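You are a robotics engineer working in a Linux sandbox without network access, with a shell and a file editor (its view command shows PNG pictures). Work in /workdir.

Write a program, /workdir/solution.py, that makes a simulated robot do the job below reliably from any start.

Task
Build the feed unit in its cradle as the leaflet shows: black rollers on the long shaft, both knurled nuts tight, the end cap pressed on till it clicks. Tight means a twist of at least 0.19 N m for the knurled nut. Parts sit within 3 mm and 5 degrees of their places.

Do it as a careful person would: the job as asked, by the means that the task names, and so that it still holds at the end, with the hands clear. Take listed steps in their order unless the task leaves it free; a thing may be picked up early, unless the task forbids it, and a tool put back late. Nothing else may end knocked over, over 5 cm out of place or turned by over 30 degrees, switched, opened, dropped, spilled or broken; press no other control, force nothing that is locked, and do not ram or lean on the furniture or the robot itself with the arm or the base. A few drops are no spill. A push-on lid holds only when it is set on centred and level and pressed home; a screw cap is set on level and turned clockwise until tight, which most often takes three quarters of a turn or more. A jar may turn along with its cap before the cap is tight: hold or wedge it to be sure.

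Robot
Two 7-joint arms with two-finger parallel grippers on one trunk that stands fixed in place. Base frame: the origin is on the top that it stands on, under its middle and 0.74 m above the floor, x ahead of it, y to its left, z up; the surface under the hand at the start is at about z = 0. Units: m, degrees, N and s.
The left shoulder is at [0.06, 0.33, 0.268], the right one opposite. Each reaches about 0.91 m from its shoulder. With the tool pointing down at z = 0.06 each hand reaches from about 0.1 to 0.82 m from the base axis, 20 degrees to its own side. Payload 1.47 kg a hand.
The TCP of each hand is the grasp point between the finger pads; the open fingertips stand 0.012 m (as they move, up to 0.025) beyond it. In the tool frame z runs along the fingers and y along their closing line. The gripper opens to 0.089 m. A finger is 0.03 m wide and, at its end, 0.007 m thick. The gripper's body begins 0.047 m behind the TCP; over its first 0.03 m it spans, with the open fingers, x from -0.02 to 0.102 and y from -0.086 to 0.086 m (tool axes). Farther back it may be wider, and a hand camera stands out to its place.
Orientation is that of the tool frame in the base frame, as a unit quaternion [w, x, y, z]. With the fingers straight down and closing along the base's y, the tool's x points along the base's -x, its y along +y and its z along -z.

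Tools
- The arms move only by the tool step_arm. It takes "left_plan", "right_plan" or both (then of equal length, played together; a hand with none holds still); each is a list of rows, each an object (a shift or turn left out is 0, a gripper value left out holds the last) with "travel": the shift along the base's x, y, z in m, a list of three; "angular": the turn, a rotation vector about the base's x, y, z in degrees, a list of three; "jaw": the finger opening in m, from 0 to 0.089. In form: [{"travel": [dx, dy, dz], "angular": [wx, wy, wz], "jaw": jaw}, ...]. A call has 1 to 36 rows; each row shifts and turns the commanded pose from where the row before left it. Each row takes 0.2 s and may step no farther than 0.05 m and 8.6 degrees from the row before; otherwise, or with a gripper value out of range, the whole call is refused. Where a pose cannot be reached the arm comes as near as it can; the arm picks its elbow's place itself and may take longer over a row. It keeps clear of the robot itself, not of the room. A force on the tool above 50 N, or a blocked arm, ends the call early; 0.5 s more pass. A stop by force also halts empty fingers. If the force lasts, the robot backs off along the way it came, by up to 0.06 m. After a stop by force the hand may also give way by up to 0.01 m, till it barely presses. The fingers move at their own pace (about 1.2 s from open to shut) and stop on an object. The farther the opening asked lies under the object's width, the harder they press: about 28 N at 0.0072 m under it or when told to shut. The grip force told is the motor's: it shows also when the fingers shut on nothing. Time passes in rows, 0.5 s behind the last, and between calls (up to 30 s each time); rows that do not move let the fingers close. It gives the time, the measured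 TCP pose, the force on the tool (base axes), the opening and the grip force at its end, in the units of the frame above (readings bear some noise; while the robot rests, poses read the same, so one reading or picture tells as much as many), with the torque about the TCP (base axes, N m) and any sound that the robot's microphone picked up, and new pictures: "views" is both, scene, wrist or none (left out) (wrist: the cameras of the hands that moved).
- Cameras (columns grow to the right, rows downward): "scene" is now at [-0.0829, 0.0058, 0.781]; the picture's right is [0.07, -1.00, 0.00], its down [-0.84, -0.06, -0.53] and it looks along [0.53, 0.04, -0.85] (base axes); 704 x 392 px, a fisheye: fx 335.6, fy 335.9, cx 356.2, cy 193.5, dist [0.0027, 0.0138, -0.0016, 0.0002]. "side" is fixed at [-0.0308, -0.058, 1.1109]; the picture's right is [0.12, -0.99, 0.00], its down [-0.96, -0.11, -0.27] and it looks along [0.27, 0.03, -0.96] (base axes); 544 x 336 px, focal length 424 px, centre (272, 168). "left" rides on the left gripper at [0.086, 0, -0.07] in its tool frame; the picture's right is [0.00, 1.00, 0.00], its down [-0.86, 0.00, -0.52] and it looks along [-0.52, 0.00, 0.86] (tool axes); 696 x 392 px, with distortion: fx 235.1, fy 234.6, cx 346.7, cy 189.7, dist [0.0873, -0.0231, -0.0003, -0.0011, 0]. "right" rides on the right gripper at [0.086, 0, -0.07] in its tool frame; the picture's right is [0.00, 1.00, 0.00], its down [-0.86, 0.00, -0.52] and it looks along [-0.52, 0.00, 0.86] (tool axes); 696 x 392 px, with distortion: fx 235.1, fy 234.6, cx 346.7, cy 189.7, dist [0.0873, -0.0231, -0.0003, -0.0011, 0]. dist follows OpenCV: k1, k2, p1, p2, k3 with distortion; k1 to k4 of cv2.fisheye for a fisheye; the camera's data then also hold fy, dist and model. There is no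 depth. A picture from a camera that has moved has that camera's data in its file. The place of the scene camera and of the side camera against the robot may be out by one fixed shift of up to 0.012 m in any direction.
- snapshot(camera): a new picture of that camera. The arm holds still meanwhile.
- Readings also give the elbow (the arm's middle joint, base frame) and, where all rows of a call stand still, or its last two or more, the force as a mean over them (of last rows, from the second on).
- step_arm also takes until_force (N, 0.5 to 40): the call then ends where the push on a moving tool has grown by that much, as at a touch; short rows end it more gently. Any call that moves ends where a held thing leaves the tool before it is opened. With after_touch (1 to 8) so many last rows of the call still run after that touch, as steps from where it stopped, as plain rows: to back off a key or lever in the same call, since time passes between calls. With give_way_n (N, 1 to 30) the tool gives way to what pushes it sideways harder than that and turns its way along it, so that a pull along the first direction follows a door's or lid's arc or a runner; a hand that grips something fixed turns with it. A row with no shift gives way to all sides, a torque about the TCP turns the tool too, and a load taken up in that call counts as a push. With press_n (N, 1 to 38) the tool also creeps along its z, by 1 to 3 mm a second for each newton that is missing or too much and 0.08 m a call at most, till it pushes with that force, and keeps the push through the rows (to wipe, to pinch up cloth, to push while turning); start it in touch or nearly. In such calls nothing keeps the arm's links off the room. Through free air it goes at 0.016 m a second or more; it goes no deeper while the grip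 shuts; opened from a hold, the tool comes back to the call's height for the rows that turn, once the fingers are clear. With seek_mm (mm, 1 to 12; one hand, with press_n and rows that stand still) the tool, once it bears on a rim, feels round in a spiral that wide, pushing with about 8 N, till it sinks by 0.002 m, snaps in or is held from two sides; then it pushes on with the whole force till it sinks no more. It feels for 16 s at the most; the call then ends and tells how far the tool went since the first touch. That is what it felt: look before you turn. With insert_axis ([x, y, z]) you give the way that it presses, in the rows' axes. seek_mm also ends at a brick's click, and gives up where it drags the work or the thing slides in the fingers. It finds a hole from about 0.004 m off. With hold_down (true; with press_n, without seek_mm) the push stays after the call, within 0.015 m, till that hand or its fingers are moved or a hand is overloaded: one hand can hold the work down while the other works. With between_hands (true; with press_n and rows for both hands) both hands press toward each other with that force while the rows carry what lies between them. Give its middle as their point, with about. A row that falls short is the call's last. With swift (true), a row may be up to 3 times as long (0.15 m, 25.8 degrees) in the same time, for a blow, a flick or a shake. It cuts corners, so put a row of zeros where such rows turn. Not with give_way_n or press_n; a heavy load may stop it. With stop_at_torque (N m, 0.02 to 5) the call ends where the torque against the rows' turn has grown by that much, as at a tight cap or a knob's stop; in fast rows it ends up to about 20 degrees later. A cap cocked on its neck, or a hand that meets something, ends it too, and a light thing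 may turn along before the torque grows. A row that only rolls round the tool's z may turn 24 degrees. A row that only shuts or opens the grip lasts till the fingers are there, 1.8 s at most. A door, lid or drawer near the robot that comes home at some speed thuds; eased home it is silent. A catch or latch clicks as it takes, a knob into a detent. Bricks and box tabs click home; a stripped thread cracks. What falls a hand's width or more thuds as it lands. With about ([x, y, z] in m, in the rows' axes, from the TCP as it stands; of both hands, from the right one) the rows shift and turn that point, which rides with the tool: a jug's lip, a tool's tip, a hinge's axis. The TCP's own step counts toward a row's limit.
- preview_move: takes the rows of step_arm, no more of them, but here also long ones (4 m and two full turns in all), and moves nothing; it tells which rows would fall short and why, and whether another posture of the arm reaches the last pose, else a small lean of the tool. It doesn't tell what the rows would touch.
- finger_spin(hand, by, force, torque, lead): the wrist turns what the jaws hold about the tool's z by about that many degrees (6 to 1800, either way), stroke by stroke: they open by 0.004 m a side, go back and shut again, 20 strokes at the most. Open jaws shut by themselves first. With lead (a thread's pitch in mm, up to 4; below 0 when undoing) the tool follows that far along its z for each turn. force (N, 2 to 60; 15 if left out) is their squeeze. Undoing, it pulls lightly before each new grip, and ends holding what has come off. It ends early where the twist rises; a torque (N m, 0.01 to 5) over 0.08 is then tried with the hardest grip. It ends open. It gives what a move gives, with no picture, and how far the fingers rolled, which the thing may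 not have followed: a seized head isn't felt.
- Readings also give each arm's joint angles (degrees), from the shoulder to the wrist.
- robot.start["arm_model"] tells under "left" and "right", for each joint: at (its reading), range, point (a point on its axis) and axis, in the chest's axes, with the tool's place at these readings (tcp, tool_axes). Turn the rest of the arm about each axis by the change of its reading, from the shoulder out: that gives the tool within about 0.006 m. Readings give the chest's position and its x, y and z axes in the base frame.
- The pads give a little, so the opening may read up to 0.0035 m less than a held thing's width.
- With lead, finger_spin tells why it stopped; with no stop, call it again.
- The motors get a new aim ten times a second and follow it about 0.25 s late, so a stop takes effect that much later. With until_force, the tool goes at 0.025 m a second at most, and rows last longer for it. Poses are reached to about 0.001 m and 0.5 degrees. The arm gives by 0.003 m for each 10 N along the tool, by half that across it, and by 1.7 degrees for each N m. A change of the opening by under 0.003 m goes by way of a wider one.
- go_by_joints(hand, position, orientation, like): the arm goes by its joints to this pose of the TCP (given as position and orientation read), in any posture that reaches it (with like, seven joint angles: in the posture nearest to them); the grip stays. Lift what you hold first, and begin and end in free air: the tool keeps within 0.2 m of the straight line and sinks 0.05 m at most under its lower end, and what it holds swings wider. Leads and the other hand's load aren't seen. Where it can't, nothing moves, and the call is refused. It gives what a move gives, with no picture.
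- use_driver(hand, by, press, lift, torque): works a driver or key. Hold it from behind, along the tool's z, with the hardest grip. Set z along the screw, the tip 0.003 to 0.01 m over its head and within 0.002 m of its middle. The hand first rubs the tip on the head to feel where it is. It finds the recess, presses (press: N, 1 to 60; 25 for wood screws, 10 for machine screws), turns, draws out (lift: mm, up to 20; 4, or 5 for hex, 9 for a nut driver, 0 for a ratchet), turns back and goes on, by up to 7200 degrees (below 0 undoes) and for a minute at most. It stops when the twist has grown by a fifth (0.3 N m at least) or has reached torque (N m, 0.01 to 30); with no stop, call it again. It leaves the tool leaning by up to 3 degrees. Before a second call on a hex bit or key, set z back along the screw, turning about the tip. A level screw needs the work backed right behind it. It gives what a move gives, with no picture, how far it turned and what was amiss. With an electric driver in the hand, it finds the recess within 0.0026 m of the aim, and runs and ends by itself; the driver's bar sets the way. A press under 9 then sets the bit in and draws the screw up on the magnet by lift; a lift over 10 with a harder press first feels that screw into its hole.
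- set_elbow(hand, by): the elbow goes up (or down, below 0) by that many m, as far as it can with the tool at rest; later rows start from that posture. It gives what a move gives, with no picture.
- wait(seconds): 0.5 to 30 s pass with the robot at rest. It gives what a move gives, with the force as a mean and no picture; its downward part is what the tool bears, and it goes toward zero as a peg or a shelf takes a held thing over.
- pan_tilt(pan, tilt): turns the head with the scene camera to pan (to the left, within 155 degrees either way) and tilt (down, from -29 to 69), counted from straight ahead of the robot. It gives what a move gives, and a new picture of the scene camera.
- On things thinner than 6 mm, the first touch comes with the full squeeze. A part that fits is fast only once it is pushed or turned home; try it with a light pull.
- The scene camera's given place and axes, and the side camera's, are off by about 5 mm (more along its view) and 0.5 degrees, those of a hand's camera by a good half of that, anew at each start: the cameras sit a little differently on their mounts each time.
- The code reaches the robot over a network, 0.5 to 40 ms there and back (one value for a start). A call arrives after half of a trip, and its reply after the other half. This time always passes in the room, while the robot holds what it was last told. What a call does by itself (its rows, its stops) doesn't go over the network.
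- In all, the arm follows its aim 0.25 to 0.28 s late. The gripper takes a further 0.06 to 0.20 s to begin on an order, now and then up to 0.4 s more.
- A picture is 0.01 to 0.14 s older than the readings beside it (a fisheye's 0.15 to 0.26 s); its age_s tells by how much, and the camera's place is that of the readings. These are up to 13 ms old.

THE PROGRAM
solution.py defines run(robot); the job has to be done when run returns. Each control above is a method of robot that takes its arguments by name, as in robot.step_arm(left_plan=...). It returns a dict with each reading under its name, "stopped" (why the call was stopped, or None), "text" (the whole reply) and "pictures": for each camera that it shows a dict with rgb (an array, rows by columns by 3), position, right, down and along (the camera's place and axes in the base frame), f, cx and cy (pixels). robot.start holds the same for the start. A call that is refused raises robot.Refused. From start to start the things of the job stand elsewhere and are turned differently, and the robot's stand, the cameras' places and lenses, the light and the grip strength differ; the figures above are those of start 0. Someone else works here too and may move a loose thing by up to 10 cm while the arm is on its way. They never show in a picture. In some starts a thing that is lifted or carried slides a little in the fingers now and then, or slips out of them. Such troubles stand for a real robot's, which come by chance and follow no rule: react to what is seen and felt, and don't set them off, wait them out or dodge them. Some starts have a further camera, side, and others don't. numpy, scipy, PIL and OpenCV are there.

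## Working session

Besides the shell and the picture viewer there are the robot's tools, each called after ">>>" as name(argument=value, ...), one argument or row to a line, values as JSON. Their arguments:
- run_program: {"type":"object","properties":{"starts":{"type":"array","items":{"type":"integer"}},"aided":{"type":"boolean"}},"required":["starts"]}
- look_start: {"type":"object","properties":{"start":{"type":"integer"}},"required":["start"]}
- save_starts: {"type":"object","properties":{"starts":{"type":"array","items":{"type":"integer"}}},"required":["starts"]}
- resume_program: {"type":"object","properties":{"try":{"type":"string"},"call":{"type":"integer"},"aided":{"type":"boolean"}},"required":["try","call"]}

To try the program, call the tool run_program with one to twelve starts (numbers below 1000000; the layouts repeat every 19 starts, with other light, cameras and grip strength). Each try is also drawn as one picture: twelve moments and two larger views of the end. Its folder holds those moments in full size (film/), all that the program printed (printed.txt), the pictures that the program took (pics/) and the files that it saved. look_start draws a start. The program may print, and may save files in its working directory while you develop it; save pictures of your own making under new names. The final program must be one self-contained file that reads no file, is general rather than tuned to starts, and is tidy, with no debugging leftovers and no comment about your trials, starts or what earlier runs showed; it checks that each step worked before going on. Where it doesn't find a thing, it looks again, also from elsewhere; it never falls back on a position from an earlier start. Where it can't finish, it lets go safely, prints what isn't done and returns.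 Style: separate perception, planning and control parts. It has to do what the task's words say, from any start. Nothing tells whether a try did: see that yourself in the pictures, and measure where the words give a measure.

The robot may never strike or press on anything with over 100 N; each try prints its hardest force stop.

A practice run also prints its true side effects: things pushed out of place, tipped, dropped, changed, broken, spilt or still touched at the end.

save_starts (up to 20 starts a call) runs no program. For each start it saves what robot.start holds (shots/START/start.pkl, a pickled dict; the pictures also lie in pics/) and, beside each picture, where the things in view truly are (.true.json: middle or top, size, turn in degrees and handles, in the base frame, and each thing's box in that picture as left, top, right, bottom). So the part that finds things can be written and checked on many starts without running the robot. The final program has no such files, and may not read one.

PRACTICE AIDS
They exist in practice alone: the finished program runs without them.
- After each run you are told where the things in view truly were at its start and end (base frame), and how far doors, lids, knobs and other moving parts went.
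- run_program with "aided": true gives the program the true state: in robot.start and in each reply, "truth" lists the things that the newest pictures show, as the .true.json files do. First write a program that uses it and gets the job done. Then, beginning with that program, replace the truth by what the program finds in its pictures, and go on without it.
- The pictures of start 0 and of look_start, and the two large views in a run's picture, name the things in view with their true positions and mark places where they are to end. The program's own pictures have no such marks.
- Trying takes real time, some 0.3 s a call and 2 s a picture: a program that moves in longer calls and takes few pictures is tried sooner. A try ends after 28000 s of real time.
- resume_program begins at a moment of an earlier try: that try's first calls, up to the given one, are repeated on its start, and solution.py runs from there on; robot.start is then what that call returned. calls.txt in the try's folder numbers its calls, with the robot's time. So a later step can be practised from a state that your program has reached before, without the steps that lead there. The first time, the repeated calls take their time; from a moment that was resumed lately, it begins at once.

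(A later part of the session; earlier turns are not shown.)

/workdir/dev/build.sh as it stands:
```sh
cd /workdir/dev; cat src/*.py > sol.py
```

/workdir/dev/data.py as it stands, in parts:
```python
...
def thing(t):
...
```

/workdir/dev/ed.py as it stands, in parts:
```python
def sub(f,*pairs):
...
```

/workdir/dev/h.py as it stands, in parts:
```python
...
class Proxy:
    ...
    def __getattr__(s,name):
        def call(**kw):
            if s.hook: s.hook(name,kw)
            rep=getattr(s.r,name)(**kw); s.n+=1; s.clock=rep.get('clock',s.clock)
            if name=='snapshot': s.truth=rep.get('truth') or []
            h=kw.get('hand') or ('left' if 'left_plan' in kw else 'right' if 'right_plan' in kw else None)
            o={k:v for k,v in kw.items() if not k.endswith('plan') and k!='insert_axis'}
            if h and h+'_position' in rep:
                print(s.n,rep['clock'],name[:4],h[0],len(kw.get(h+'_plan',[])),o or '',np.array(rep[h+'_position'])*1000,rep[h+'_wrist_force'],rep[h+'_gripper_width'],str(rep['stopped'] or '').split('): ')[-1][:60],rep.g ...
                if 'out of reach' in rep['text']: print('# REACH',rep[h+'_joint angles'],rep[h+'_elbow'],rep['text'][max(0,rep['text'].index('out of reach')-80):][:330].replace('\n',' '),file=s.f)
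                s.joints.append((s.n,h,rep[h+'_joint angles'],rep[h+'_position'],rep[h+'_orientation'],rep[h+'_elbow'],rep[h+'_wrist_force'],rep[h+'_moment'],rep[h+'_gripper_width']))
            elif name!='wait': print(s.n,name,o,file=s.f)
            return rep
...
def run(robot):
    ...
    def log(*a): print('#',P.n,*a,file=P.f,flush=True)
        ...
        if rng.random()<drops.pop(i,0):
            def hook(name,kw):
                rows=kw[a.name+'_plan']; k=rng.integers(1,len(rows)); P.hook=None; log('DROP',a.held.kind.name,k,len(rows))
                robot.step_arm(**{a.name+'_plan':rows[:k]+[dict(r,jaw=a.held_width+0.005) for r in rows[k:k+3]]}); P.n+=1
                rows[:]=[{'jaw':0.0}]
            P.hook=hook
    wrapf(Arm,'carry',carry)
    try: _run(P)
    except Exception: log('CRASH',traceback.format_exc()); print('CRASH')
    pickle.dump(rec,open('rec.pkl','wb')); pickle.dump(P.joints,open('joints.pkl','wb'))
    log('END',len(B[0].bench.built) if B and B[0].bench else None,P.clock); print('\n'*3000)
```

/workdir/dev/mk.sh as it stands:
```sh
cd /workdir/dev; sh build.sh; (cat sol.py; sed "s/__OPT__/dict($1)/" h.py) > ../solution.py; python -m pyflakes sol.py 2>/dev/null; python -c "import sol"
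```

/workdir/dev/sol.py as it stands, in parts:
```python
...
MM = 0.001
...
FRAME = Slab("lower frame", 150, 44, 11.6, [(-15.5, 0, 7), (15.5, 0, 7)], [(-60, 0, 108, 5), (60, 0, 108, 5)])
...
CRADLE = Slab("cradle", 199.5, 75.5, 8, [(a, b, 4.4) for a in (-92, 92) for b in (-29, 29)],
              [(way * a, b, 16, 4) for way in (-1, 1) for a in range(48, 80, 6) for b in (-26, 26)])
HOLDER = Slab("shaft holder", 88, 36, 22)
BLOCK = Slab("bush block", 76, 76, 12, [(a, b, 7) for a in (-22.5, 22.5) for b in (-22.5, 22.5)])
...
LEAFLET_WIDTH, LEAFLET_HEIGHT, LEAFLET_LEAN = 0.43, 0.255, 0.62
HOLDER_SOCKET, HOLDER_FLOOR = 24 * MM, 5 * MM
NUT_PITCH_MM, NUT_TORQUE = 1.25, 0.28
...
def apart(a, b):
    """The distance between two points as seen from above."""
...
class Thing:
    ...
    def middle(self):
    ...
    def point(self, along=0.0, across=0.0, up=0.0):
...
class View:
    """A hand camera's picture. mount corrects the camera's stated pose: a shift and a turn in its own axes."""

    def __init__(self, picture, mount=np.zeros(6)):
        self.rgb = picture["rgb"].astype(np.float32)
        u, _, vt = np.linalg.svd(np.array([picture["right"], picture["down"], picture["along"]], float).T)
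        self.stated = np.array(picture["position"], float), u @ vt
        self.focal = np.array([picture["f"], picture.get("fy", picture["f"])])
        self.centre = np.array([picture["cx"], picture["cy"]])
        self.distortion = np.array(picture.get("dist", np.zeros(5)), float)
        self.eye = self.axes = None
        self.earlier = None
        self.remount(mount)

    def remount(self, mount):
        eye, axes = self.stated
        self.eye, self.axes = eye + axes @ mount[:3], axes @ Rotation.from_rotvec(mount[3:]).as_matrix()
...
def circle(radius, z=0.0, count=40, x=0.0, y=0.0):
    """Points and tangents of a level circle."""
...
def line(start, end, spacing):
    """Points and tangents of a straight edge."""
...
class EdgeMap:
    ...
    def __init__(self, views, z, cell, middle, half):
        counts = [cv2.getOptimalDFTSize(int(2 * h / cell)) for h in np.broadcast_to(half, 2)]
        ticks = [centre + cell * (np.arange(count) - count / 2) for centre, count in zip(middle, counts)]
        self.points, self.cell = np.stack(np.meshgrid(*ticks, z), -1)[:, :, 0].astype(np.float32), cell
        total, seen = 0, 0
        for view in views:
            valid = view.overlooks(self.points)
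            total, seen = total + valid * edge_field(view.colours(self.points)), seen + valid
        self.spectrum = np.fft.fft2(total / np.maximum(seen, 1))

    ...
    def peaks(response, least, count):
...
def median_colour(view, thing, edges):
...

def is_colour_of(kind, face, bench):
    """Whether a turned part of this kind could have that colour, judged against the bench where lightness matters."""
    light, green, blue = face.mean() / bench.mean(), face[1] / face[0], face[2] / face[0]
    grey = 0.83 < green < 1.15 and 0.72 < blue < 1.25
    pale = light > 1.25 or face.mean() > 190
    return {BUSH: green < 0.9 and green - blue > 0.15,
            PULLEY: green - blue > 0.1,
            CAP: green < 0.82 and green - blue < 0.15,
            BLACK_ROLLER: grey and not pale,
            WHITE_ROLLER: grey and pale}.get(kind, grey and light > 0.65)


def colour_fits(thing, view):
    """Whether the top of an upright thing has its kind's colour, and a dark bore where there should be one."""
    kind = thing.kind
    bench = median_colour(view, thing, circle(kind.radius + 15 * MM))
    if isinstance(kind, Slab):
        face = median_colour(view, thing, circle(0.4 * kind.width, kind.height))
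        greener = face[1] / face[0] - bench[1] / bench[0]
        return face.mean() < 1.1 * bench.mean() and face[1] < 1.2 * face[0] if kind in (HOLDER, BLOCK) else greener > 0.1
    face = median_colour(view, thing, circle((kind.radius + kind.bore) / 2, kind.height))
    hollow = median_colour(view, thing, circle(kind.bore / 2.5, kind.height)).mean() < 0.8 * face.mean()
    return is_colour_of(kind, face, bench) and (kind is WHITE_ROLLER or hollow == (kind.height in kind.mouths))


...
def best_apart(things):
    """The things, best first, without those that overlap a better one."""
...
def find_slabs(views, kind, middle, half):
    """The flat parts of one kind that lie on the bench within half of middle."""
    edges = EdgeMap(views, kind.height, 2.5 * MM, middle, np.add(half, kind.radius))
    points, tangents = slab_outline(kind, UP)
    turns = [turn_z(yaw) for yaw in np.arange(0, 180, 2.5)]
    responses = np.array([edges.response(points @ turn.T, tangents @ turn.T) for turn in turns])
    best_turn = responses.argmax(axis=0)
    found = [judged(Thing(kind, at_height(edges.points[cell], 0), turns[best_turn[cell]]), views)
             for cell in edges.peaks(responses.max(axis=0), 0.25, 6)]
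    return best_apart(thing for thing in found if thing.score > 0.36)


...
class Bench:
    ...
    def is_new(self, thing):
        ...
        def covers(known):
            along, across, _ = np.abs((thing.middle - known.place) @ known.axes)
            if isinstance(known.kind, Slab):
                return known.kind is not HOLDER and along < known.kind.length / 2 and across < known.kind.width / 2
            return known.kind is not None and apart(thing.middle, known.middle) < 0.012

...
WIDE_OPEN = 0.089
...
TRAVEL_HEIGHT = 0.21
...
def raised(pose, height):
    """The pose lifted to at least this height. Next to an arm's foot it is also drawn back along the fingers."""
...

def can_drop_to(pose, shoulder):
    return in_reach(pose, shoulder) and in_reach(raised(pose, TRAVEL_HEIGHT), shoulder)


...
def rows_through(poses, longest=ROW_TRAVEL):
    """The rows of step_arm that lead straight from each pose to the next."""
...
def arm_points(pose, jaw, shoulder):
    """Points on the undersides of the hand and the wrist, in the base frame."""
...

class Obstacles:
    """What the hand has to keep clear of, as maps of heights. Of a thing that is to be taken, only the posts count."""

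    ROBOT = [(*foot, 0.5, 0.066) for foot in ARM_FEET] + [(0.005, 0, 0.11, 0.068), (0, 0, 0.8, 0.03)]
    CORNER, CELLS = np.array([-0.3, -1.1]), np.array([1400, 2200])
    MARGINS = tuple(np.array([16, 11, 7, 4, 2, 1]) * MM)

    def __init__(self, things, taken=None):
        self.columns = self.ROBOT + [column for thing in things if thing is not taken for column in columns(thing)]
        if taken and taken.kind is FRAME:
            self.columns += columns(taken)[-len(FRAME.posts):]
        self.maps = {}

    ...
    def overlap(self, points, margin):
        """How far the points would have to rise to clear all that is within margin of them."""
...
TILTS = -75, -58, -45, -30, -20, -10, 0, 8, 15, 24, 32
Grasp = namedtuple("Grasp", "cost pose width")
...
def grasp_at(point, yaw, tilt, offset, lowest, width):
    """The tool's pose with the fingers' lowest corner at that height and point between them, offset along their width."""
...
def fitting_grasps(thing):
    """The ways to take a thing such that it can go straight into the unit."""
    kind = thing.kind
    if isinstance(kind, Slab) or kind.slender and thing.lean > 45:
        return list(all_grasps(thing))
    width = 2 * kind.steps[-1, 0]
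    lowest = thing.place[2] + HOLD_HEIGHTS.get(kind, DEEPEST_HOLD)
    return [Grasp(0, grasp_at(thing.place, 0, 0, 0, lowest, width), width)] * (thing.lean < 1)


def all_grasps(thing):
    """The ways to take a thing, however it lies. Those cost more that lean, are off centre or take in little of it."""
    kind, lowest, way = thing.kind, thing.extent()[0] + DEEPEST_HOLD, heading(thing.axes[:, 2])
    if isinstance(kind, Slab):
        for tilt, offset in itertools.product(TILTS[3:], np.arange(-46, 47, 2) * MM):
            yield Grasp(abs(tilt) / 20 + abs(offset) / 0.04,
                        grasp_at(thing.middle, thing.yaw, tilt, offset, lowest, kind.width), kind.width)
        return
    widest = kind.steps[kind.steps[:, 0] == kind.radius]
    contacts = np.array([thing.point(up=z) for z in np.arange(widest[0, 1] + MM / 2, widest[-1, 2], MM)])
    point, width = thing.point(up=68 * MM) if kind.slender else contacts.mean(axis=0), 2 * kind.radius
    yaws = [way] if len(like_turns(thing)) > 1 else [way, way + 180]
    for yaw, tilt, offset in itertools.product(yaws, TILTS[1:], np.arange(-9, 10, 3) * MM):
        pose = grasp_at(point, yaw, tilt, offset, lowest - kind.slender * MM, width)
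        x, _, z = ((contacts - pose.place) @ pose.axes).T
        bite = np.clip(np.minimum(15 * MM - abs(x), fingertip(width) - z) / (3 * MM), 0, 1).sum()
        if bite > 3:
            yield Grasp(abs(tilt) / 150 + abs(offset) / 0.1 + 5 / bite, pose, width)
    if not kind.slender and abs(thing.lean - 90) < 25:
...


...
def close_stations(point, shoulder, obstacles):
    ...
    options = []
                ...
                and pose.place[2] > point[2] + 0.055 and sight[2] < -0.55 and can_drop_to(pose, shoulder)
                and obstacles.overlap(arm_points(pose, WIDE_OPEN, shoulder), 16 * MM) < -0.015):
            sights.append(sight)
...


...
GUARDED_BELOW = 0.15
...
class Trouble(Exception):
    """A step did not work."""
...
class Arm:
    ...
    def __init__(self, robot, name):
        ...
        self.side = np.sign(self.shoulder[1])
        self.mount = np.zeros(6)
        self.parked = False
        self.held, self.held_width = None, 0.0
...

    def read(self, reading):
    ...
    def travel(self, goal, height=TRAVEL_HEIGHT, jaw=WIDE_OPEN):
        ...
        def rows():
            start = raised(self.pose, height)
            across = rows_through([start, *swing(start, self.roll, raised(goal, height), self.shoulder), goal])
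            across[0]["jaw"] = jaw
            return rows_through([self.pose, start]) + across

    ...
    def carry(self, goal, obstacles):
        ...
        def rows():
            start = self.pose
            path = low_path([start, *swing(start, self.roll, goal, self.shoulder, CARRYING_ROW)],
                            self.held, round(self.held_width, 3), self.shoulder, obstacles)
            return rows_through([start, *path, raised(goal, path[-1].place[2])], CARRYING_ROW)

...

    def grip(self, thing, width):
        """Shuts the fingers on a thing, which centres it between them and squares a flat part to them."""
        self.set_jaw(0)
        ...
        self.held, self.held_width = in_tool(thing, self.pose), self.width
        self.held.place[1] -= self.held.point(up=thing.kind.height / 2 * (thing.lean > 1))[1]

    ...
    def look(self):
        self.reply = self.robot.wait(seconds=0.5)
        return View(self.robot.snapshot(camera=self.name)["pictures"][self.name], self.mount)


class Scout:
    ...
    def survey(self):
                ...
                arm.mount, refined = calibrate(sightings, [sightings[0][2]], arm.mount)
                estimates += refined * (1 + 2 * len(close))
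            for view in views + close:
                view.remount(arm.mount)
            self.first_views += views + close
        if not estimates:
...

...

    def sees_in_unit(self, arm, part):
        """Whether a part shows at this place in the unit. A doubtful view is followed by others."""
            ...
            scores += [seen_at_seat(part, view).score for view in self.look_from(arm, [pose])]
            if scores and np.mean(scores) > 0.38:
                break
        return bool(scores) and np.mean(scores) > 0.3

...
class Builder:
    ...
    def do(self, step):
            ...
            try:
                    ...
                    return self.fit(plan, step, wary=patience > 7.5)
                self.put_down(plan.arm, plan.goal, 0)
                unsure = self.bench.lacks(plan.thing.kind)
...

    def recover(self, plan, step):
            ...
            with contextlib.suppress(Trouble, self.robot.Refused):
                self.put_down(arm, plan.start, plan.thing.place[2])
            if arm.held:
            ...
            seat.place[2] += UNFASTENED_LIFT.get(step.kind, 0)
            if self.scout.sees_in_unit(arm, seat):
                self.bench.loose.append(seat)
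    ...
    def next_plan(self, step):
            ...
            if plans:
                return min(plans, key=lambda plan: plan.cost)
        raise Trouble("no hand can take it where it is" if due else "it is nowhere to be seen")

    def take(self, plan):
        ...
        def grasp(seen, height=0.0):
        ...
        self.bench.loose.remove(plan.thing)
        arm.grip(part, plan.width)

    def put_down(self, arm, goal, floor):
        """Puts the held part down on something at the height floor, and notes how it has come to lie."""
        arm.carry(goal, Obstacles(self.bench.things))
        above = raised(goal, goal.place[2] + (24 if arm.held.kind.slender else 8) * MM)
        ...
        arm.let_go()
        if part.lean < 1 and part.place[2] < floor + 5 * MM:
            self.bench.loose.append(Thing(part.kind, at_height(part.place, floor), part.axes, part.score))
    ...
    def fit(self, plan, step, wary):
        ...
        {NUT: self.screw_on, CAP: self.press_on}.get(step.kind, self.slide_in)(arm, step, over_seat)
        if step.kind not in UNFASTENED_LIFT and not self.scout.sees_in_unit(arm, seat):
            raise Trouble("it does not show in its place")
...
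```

```bash
cd /workdir/dev; cat ed.py; cat > /tmp/e.py <<'E'
import sys; sys.path.insert(0,'/workdir/dev')
from ed import *
sub('a_head',
("HOLDER_SOCKET, HOLDER_FLOOR","CRADLE_COLOUR = np.array([150.0, 181.0, 169.0])\nHOLDER_SOCKET, HOLDER_FLOOR"))
sub('b_see',
('''    """A hand camera's picture. mount corrects the camera's stated pose: a shift and a turn in its own axes."""

    def __init__(self, picture, mount=np.zeros(6)):
        self.rgb = picture["rgb"].astype(np.float32)
''','''    """A hand camera's picture."""

    def __init__(self, picture, mount=np.zeros(6), gains=np.ones(3)):
        self.raw = picture["rgb"]
'''),
('''        self.eye = self.axes = None
        self.earlier = None
        self.remount(mount)

    def remount(self, mount):
''','''        self.rgb = self.eye = self.axes = self.earlier = None
        self.remount(mount)
        self.balance(gains)

    def balance(self, gains):
        self.rgb = np.minimum(self.raw * gains, 255).astype(np.float32)

    def remount(self, mount):
        """Corrects the camera's stated pose by a shift and a turn in its own axes."""
'''),
("face.mean() > 190","face.mean() > 215"),
('''def is_colour_of(''','''def colour_gains(views, cradle):
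    """The gains that take a camera's colour cast and dimness away, as judged by the cradle in its views."""
    gains = CRADLE_COLOUR / np.median([median_colour(view, cradle, circle(0.4 * CRADLE.width, CRADLE.height))
                                       for view in views], axis=0)
    return gains / min(gains.min(), 1)


def is_colour_of('''),
('''edges.peaks(responses.max(axis=0), 0.25, 6)]
    return best_apart(thing for thing in found if thing.score > 0.36)''','''edges.peaks(responses.max(axis=0), 0.25, 16 if kind is HOLDER else 6)]
    return best_apart(thing for thing in found if thing.score > (0.3 if kind in (HOLDER, BLOCK) else 0.36))'''),
('''            along, across, _ = np.abs((thing.middle - known.place) @ known.axes)
            if isinstance''','''            along, across, _ = np.abs((thing.middle - known.point(0 if known.kind else 0.1)) @ known.axes)
            if known.kind is None:
                return along < 0.1 and across < LEAFLET_WIDTH / 2
            if isinstance'''),
("return known.kind is not None and apart(thing.middle, known.middle) < 0.012","return apart(thing.middle, known.middle) < 0.012"),
)
sub('c_plan',
('''def can_drop_to(''','''def just_above(pose):
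    return raised(pose, pose.place[2] + 25 * MM)


def can_drop_to('''),
('''class Obstacles:
''','''def surroundings(cradle):
    """The wall behind the work place and the neighbouring work places, as columns so wide that their sides are straight."""
    radius = 20.0
    return [(*cradle.point(0, -0.35 - radius, 0.8), radius)] + [
        (*cradle.point(side * (distance + radius), 0, height), radius)
        for side in (1, -1) for distance, height in ((0.41, 0.05), (0.49, 0.18))]


class Obstacles:
'''),
('''        if taken and taken.kind is FRAME:
''','''        self.columns += surroundings(next(thing for thing in things if thing.kind is CRADLE))
        if taken and taken.kind is FRAME:
'''),
('''    if isinstance(kind, Slab) or kind.slender and thing.lean > 45:
        return list(all_grasps(thing))
''','''    if isinstance(kind, Slab):
        return [grasp for grasp in all_grasps(thing) if grasp.width == kind.width]
    if kind.slender and thing.lean > 45:
        return list(all_grasps(thing))
'''),
('''        for tilt, offset in itertools.product(TILTS[3:], np.arange(-46, 47, 2) * MM):
            yield Grasp(abs(tilt) / 20 + abs(offset) / 0.04,
                        grasp_at(thing.middle, thing.yaw, tilt, offset, lowest, kind.width), kind.width)
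        return
''','''        for tilt, lever in itertools.product(TILTS[3:], np.arange(-26, 27, 2) * MM):
            yield Grasp(abs(tilt) / 20 + abs(lever) / 0.04,
                        grasp_at(thing.middle, thing.yaw, tilt, lever + 0.3 * tilt * MM, lowest, kind.width), kind.width)
        for (along, _, _, radius), turn, tilt in itertools.product(kind.posts, (90, -90), TILTS[2:]):
            yield Grasp(abs(tilt) / 50,
                        grasp_at(thing.point(along, 0, 0.07), thing.yaw + turn, tilt, 0, lowest + 0.05, 2 * radius), 2 * radius)
        return
'''),
('''np.arange(-9, 10, 3) * MM):
        pose = grasp_at(point, yaw, tilt, offset, lowest - kind.slender * MM, width)''','''np.arange(-9, 10, 3) * MM):
        pose = grasp_at(point, yaw, tilt, offset, lowest - (thing.lean > 45) * MM, width)'''),
('''                and obstacles.overlap(arm_points(pose, WIDE_OPEN''','''                and obstacles.overlap(raised(pose, TRAVEL_HEIGHT).place[None], 0.07) < -0.02
                and obstacles.overlap(arm_points(pose, WIDE_OPEN'''),
)
sub('d_act',
("        self.mount = np.zeros(6)\n","        self.mount, self.gains = np.zeros(6), np.ones(3)\n"),
('''            start = raised(self.pose, height)
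''','''            clear = just_above(self.pose) if self.pose.place[2] < GUARDED_BELOW else self.pose
            start = raised(clear, height)
'''),
("return rows_through([self.pose, start]) + across","return rows_through([self.pose, clear, start]) + across"),
('''            start = self.pose
            path''','''            start = just_above(self.pose)
            path'''),
("return rows_through([start, *path, raised","return rows_through([self.pose, start, *path, raised"),
('''    def grip(self, thing, width):
        """Shuts the fingers on a thing, which centres it between them and squares a flat part to them."""''','''    def grip(self, thing, width, aside=0.0):
        """Shuts the fingers on a thing. That brings its middle to aside along their closing line."""'''),
("self.held.place[1] -= self.held.point(up=thing.kind.height / 2 * (thing.lean > 1))[1]","self.held.place[1] += aside - self.held.point(up=thing.kind.height / 2 * (thing.lean > 1))[1]"),
('''[self.name], self.mount)''','''[self.name], self.mount, self.gains)'''),
('''                estimates += refined * (1 + 2 * len(close))
            for view in views + close:
                view.remount(arm.mount)
''','''                arm.gains = colour_gains([view for view, _, _ in sightings], refined[0])
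                estimates += refined * (1 + 2 * len(close))
            for view in views + close:
                view.remount(arm.mount)
                view.balance(arm.gains)
'''),
('''        for view in views:
            view.earlier =''','''        if not views:
            raise Trouble("the hands cannot get round to look")
        for view in views:
            view.earlier ='''),
('''    def sees_in_unit(self, arm, part):''','''    def sees_in_unit(self, arm, part, least):'''),
("np.mean(scores) > 0.38:","np.mean(scores) > least + 0.08:"),
("np.mean(scores) > 0.3\n","np.mean(scores) > least\n"),
("if self.scout.sees_in_unit(arm, seat):","if self.scout.sees_in_unit(arm, seat, 0.3):"),
("not self.scout.sees_in_unit(arm, seat):","not self.scout.sees_in_unit(arm, seat, 0.21):"),
("arm.grip(part, plan.width)\n","arm.grip(part, plan.width, held.middle[1])\n"),
("self.put_down(plan.arm, plan.goal, 0)","self.put_down(plan, plan.goal, 0)"),
("self.put_down(arm, plan.start, plan.thing.place[2])","self.put_down(plan, plan.start, plan.thing.place[2])"),
('''    def put_down(self, arm, goal, floor):
        """Puts the held part down on something at the height floor, and notes how it has come to lie."""
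''','''    def put_down(self, plan, goal, floor):
        """Puts the held part down on something at the height floor, and notes how it has come to lie."""
        arm = plan.arm
'''),
("        if part.lean < 1 and part.place[2] < floor","        if max(part.lean, plan.thing.lean) < 1 and part.place[2] < floor"),
('''                return min(plans, key=lambda plan: plan.cost)
        raise Trouble''','''                return min(plans, key=lambda plan: plan.cost)
        self.bench.loose = [part for part in self.bench.loose if part not in due]
        raise Trouble'''),
)
E
python /tmp/e.py; sh mk.sh ""; export OMP_NUM_THREADS=1; (python t_plan.py 0 1 2 3 4 5 6 7 8 > /tmp/p.txt &  python t_plan.py 9 10 11 12 13 14 15 16 17 18 > /tmp/p2.txt; wait) ; cat /tmp/p.txt /tmp/p2.txt | sed 's/\[[a-km-z][^]]*\] //g'
```

```text
def sub(f,*pairs):
    f='/workdir/dev/src/'+f+'.py'; s=open(f).read()
    for a,b in pairs:
        assert a in s,a
        s=s.replace(a,b)
    open(f,'w').write(s)
def cut(f,a,b,new):
    f='/workdir/dev/src/'+f+'.py'; s=open(f).read(); i=s.index(a); j=s.index(b,i) if b else len(s)
    open(f,'w').write(s[:i]+new+s[j:])
0 t7 low:L1.4(0>0 x-12)
1 t8 low:R0.8(0>0 x-8)
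2 t7 low:L0.8(0>0 x-8)
3 t17 [low:R2.1(-20>-20 x-22)] low:R0.9(0>0 x-8)
4 t8 low:L0.8(0>0 x-8)
5 t6 low:R0.8(0>0 x-8)
6 t7 low:R0.9(0>0 x-8)
7 t7 low:R0.9(0>0 x-8) top:R1.5(-20>-20 x-4)
8 t8 low:L0.9(0>0 x-8)
9 t6 low:R1.1(8>8 x4)
10 t7 low:L0.9(0>0 x-10)
11 t8 low:L1.3(0>0 x-10)
12 t8 low:R0.8(0>0 x-8)
13 t9 low:L0.9(0>0 x-8)
14 t8 low:L0.9(0>0 x-8)
15 t8 low:R2.7(-10>-10 x-29)
16 t7 low:R2.1(0>0 x-14)
17 t8 low:R1.1(8>8 x4)
18 t8 low:R0.8(0>0 x-8)
```

```bash
cd /workdir/dev; python - <<'E'
s=open('h.py').read()
s=s.replace("""print('# REACH',rep[h+'_joint angles'],rep[h+'_elbow'],rep['text'][max(0,rep['text'].index('out of reach')-80):][:330].replace('\\n',' '),file=s.f)""","""print('# REACH',np.round(rep[h+'_joint angles']),rep['text'][rep['text'].index('out of reach')+48:].split('\\n')[0][:110],file=s.f)""")
s=s.replace("log('CRASH',traceback.format_exc())","log('CRASH',' | '.join(l.strip() for l in traceback.format_exc().splitlines() if 'File' in l and ', in g' not in l or 'Error' in l)[-700:])")
open('h.py','w').write(s)
E
sh mk.sh "steps=9,drops={0:.7,1:.4,2:.4,3:.5,4:.5,5:.5,6:.5,7:.6,8:.6}"
```

```text
(no output)
```

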